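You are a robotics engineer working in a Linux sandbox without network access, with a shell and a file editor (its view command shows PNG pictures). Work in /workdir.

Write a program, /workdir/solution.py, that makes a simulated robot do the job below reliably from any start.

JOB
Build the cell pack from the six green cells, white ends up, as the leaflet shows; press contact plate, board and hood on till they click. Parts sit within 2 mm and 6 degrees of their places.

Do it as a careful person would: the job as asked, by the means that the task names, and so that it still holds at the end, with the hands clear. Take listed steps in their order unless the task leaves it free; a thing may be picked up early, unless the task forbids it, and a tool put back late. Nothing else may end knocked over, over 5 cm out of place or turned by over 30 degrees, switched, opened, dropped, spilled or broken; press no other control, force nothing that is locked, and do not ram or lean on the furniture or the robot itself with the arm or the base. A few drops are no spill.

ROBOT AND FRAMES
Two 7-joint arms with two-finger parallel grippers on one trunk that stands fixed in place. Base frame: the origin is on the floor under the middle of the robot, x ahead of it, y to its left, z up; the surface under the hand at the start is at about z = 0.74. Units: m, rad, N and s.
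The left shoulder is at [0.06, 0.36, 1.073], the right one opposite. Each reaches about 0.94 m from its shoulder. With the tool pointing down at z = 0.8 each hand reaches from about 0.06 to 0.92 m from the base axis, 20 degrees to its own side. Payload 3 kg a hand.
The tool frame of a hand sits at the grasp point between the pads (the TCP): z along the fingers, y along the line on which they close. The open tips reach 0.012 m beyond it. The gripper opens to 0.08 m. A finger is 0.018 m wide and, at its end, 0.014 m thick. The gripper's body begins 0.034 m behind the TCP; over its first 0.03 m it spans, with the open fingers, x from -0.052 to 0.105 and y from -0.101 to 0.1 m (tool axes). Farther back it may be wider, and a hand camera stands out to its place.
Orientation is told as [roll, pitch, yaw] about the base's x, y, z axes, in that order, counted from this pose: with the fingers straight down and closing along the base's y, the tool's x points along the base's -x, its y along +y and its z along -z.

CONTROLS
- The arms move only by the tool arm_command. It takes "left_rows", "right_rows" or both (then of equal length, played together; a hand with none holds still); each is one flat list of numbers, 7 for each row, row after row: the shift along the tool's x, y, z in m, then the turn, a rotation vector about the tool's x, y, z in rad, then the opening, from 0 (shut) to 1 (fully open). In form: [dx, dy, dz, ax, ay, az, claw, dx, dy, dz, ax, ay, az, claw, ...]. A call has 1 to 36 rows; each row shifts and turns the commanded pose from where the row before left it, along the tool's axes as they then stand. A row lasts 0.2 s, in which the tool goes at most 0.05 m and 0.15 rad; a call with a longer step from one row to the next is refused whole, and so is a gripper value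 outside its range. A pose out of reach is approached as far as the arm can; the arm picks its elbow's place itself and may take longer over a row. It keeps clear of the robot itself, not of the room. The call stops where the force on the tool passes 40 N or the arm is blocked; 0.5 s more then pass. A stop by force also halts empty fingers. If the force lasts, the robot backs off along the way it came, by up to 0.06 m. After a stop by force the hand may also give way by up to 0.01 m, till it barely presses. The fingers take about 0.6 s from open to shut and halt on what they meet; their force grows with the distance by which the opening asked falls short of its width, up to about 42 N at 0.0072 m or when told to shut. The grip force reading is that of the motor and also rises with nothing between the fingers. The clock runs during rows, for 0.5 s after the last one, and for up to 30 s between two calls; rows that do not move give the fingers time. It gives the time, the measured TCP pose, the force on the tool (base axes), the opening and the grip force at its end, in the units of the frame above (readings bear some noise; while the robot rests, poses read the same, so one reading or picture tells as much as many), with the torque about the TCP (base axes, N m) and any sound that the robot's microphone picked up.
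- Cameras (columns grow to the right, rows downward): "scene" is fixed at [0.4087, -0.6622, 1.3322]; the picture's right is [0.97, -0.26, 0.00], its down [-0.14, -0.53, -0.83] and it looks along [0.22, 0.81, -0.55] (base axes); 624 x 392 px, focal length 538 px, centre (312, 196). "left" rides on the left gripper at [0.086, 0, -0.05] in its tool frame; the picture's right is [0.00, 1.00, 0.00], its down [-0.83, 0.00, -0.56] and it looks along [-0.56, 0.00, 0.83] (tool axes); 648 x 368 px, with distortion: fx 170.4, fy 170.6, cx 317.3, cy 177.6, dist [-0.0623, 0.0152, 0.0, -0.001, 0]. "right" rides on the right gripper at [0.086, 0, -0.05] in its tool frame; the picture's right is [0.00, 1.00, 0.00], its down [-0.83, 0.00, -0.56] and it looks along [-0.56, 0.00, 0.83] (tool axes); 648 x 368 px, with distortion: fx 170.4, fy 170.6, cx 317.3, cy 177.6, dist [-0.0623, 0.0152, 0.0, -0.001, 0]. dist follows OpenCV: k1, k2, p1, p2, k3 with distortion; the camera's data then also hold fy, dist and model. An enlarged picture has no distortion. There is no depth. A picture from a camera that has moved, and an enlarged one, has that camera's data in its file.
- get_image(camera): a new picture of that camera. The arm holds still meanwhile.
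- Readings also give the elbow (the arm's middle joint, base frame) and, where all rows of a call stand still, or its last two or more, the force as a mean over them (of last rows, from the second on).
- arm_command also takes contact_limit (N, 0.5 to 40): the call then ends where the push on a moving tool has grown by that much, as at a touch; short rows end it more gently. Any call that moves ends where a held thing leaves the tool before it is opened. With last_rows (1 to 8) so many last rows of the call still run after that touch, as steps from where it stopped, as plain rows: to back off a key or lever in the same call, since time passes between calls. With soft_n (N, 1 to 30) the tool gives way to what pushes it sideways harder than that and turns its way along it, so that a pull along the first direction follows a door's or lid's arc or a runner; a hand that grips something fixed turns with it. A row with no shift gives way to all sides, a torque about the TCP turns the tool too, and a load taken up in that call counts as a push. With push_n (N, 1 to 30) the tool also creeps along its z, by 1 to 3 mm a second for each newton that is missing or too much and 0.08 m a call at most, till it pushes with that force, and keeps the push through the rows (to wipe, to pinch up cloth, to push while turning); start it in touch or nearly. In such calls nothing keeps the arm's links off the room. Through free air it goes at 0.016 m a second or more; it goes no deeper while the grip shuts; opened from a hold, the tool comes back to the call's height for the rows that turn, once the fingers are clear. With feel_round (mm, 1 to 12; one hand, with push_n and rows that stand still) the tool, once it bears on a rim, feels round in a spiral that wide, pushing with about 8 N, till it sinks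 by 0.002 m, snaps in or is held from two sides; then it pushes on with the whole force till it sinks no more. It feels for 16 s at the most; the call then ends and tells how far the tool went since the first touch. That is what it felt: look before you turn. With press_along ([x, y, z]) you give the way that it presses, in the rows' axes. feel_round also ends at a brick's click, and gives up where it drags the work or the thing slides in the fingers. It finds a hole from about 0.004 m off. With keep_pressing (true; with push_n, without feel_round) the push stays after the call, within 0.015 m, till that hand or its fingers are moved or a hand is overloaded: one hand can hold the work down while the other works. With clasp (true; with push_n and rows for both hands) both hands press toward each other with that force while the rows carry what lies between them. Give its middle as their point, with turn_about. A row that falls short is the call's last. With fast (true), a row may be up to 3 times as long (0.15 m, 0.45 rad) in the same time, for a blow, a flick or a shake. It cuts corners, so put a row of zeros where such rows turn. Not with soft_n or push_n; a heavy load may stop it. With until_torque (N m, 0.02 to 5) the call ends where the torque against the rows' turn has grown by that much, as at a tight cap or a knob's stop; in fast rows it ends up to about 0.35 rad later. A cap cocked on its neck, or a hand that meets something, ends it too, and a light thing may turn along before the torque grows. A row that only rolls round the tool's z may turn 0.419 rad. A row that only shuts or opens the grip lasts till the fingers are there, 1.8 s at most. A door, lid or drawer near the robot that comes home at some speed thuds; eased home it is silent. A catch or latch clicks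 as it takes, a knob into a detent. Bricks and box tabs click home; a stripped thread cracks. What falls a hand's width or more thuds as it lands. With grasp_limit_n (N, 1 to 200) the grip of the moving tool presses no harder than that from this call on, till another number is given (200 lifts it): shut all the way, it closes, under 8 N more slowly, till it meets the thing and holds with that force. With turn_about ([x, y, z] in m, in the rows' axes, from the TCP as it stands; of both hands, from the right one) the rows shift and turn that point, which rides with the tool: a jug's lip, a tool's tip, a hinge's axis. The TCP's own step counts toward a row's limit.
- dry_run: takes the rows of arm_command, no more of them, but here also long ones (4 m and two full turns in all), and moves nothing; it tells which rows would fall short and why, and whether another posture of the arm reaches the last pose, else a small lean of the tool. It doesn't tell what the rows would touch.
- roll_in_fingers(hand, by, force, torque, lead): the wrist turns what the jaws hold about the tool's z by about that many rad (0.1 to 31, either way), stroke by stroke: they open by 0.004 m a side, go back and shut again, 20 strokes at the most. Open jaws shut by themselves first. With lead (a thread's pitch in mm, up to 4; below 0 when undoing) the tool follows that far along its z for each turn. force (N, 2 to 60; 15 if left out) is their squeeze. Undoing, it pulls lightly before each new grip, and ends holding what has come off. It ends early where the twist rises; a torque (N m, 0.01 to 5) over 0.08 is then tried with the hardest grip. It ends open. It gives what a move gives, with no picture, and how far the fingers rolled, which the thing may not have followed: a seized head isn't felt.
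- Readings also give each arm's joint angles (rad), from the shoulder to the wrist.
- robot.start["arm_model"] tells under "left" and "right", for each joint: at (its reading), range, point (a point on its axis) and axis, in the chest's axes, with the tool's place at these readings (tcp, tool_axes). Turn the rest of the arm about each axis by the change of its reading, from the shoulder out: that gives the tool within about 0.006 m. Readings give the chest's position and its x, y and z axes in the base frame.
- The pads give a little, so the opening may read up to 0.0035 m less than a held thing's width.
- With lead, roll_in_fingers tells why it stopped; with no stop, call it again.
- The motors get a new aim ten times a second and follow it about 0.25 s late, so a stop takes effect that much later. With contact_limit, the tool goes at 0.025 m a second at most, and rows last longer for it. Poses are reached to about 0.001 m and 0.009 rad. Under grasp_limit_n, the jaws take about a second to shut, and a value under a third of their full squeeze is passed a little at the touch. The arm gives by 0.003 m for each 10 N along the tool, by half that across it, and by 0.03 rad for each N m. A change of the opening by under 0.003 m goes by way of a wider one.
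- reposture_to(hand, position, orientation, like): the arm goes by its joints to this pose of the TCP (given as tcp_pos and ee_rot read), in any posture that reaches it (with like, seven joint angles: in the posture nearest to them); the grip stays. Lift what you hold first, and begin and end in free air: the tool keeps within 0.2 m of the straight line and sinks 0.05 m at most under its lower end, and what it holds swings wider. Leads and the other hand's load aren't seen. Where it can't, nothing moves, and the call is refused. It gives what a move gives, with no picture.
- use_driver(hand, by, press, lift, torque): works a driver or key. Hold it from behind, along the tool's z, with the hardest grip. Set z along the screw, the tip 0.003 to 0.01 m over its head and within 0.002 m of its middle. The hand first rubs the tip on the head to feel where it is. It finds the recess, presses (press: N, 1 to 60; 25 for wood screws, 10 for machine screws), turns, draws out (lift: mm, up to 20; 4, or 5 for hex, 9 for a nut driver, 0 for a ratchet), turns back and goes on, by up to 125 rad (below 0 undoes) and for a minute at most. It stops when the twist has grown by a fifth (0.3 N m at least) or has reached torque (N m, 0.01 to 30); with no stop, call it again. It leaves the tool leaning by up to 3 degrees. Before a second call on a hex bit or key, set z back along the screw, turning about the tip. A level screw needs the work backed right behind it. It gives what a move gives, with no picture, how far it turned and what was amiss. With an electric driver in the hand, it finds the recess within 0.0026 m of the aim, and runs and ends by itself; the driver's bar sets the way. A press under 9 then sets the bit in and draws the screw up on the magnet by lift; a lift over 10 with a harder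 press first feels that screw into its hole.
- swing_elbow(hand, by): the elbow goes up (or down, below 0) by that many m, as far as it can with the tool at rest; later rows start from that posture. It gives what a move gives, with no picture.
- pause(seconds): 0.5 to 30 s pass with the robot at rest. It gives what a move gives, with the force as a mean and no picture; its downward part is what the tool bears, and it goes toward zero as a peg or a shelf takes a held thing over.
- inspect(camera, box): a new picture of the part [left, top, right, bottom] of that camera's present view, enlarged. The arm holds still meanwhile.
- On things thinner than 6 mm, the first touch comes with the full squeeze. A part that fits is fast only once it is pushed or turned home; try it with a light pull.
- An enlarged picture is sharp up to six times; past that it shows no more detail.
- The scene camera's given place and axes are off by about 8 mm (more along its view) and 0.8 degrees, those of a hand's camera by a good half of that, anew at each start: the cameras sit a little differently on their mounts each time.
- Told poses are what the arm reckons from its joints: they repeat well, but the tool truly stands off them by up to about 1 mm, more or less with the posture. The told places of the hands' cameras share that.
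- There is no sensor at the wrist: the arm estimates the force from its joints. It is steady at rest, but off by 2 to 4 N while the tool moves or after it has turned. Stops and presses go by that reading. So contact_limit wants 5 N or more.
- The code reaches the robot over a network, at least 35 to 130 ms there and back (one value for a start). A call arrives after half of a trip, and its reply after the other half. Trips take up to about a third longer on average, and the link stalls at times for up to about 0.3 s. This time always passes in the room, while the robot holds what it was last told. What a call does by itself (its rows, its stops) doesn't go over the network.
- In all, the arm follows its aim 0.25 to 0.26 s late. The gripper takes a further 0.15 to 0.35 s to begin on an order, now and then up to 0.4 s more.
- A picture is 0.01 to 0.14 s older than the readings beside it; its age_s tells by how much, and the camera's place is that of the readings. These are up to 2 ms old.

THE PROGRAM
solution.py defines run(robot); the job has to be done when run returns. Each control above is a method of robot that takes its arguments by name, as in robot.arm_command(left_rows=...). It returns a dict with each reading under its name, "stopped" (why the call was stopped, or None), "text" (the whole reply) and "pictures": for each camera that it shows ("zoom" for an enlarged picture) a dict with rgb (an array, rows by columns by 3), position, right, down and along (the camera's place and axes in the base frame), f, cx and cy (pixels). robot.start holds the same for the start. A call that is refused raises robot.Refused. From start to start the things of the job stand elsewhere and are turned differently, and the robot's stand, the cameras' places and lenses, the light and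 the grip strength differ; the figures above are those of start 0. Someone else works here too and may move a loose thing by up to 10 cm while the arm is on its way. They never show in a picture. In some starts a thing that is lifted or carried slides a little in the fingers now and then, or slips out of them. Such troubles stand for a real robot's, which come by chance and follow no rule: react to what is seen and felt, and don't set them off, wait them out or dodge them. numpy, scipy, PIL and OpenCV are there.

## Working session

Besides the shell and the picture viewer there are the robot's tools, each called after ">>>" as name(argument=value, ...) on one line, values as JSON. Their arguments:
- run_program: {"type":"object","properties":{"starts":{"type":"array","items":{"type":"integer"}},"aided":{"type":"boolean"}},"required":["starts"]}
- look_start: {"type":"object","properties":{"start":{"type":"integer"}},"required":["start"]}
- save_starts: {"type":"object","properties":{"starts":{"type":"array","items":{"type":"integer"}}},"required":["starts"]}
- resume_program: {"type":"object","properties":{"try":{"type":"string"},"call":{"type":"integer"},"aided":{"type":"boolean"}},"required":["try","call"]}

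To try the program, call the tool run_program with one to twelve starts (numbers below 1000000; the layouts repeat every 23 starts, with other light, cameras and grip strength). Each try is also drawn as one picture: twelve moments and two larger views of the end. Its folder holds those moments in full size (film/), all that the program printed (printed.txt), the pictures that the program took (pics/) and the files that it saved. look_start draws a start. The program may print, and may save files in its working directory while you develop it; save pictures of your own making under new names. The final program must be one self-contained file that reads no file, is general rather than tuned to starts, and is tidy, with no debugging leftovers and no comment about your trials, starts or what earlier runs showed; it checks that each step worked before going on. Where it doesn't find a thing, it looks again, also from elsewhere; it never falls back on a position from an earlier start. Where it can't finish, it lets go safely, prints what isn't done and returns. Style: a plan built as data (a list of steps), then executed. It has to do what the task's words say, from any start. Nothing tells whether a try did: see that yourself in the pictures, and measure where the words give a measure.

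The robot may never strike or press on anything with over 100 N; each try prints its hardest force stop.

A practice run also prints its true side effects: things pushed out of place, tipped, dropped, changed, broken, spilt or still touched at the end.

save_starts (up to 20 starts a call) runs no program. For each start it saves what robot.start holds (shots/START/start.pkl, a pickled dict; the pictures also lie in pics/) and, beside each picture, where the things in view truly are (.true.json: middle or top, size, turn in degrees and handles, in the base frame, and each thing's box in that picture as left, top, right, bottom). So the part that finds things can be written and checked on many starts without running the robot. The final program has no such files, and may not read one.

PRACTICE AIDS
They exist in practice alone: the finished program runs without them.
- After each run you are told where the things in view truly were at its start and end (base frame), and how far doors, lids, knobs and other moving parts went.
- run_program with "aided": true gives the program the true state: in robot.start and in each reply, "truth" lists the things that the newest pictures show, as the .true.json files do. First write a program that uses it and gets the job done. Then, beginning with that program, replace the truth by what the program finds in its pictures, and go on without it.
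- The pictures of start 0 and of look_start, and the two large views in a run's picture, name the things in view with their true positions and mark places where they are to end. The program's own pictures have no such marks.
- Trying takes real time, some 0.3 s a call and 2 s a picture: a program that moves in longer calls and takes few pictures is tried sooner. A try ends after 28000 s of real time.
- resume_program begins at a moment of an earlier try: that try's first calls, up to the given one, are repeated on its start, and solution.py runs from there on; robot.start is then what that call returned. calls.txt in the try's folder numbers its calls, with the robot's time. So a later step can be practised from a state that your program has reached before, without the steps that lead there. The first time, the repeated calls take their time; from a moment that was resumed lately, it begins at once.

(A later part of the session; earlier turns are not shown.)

View /workdir/dev/v1.png

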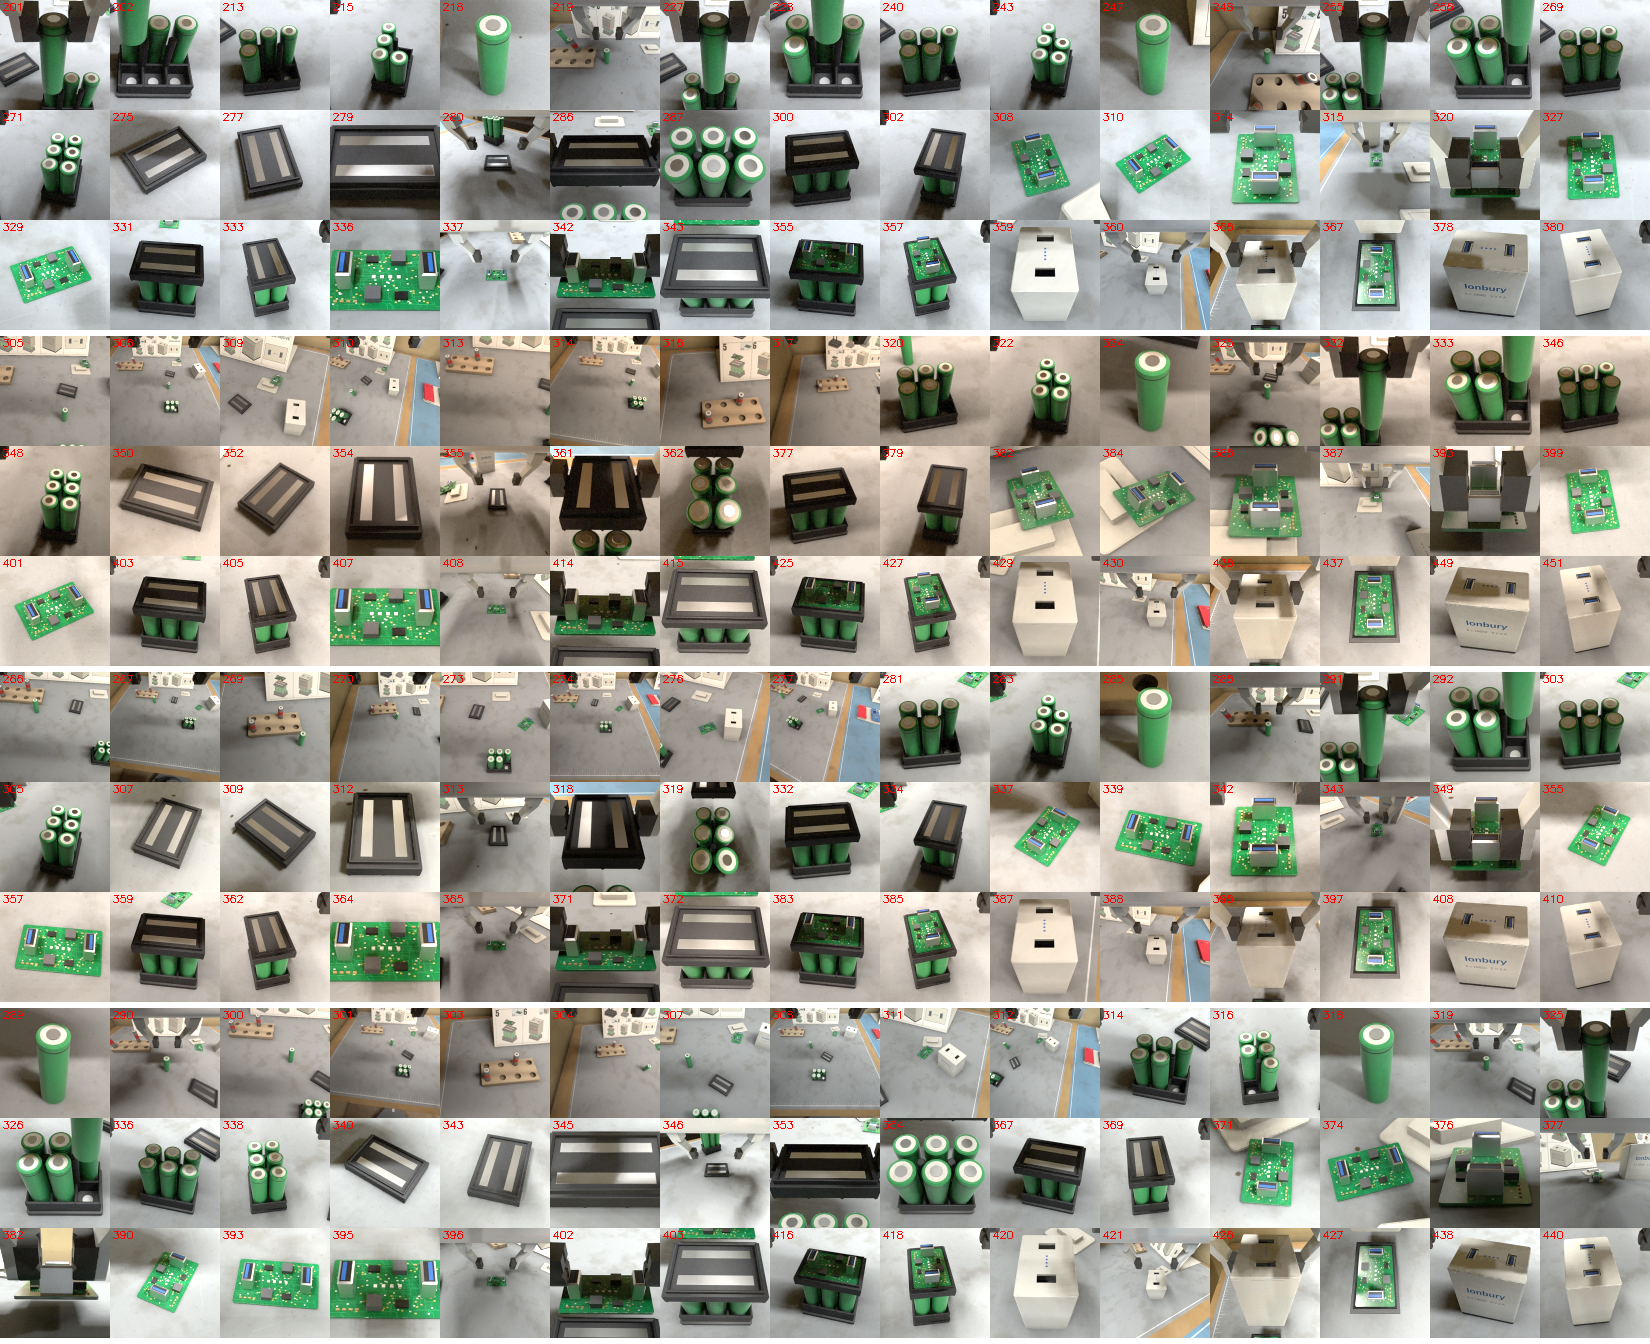

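View /workdir/dev/v2.png

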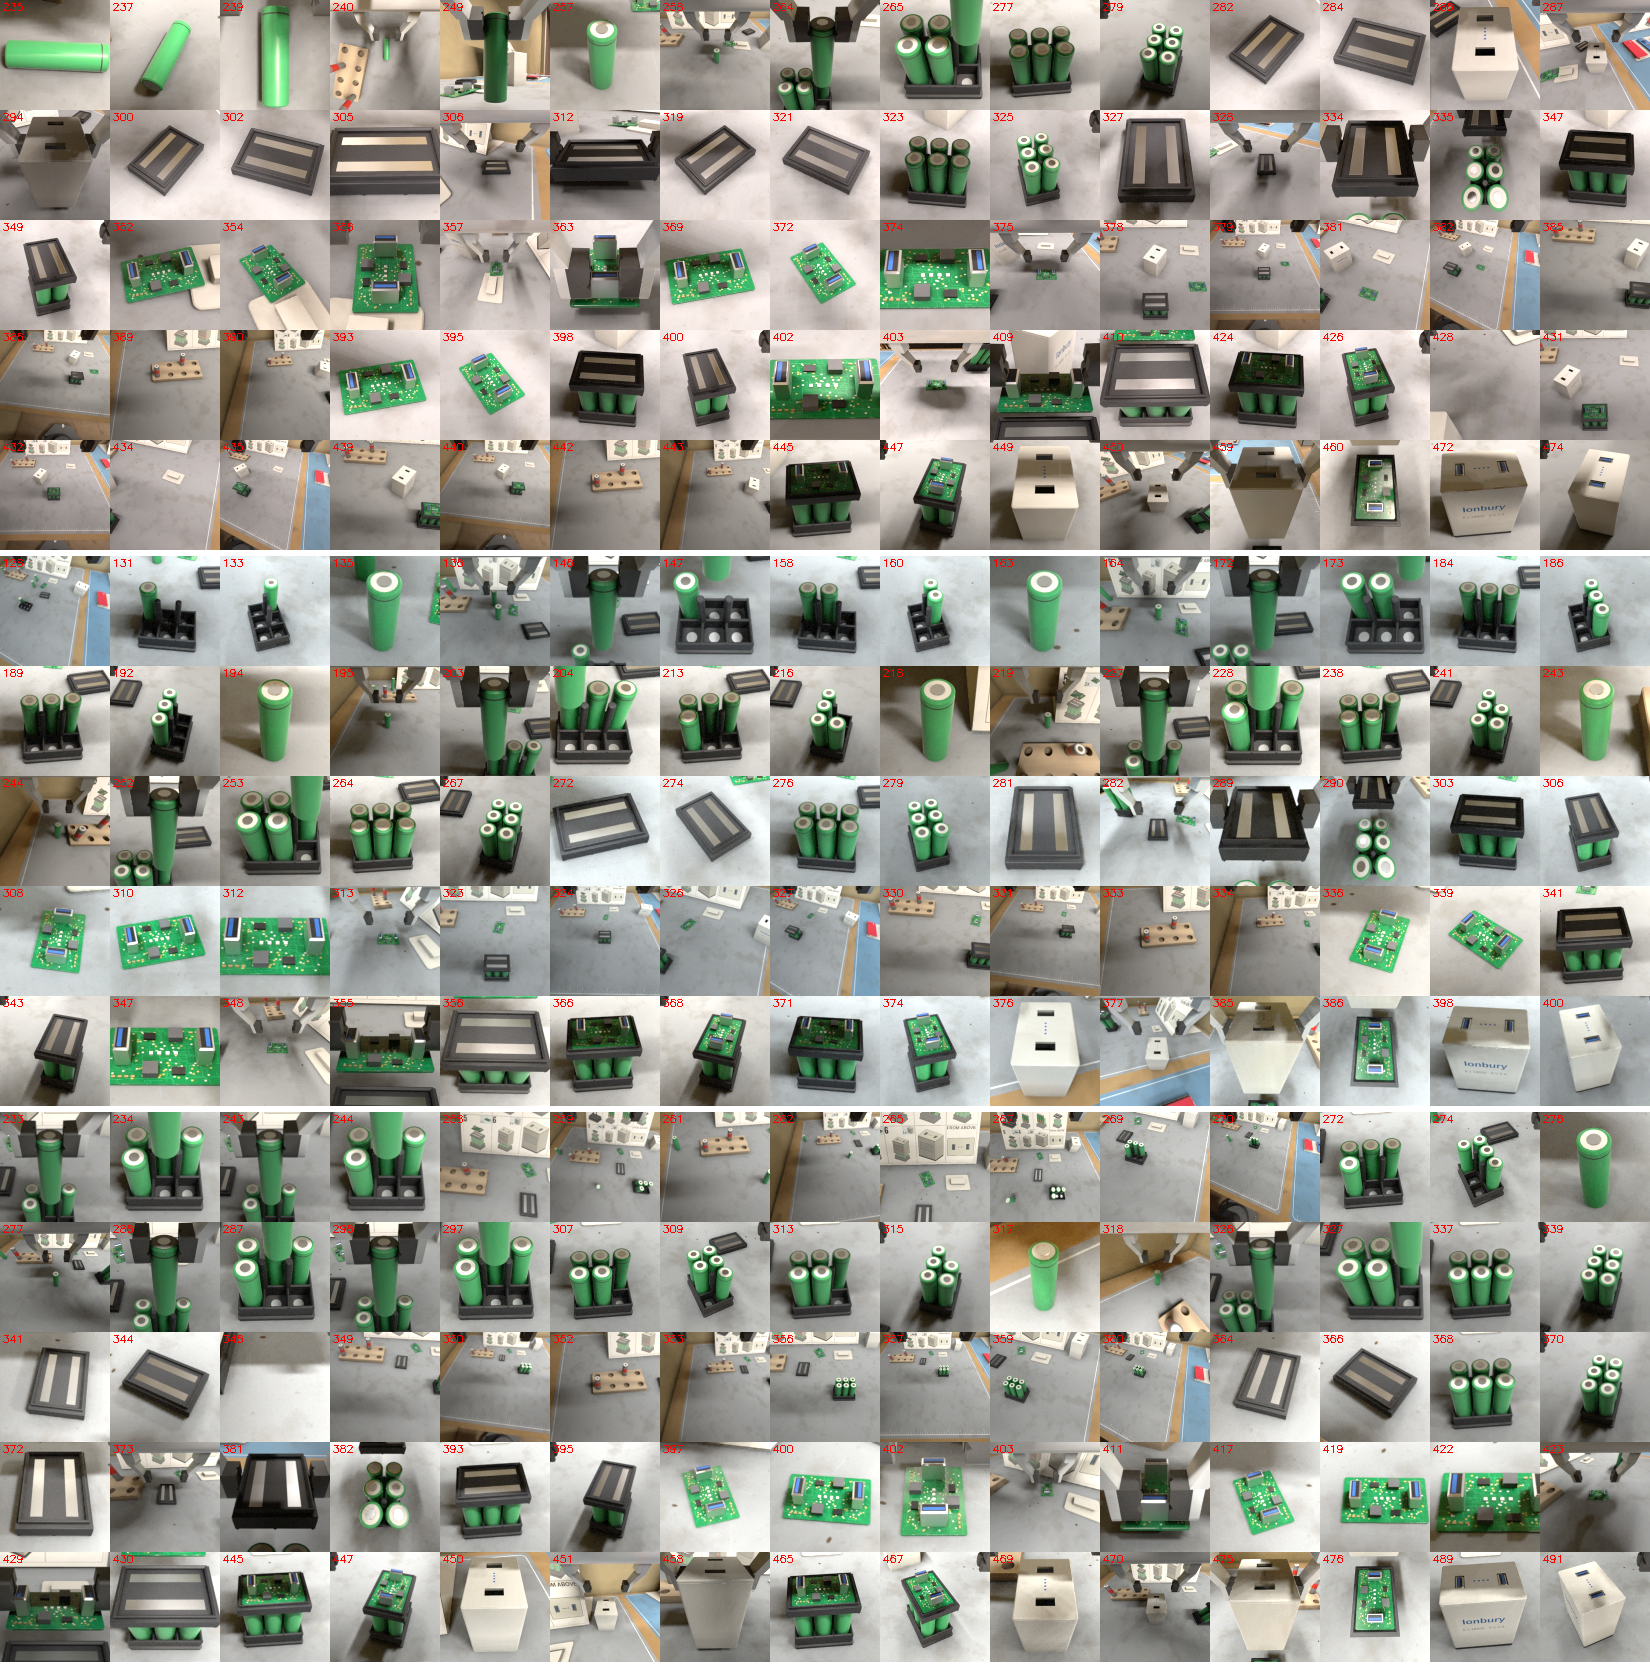

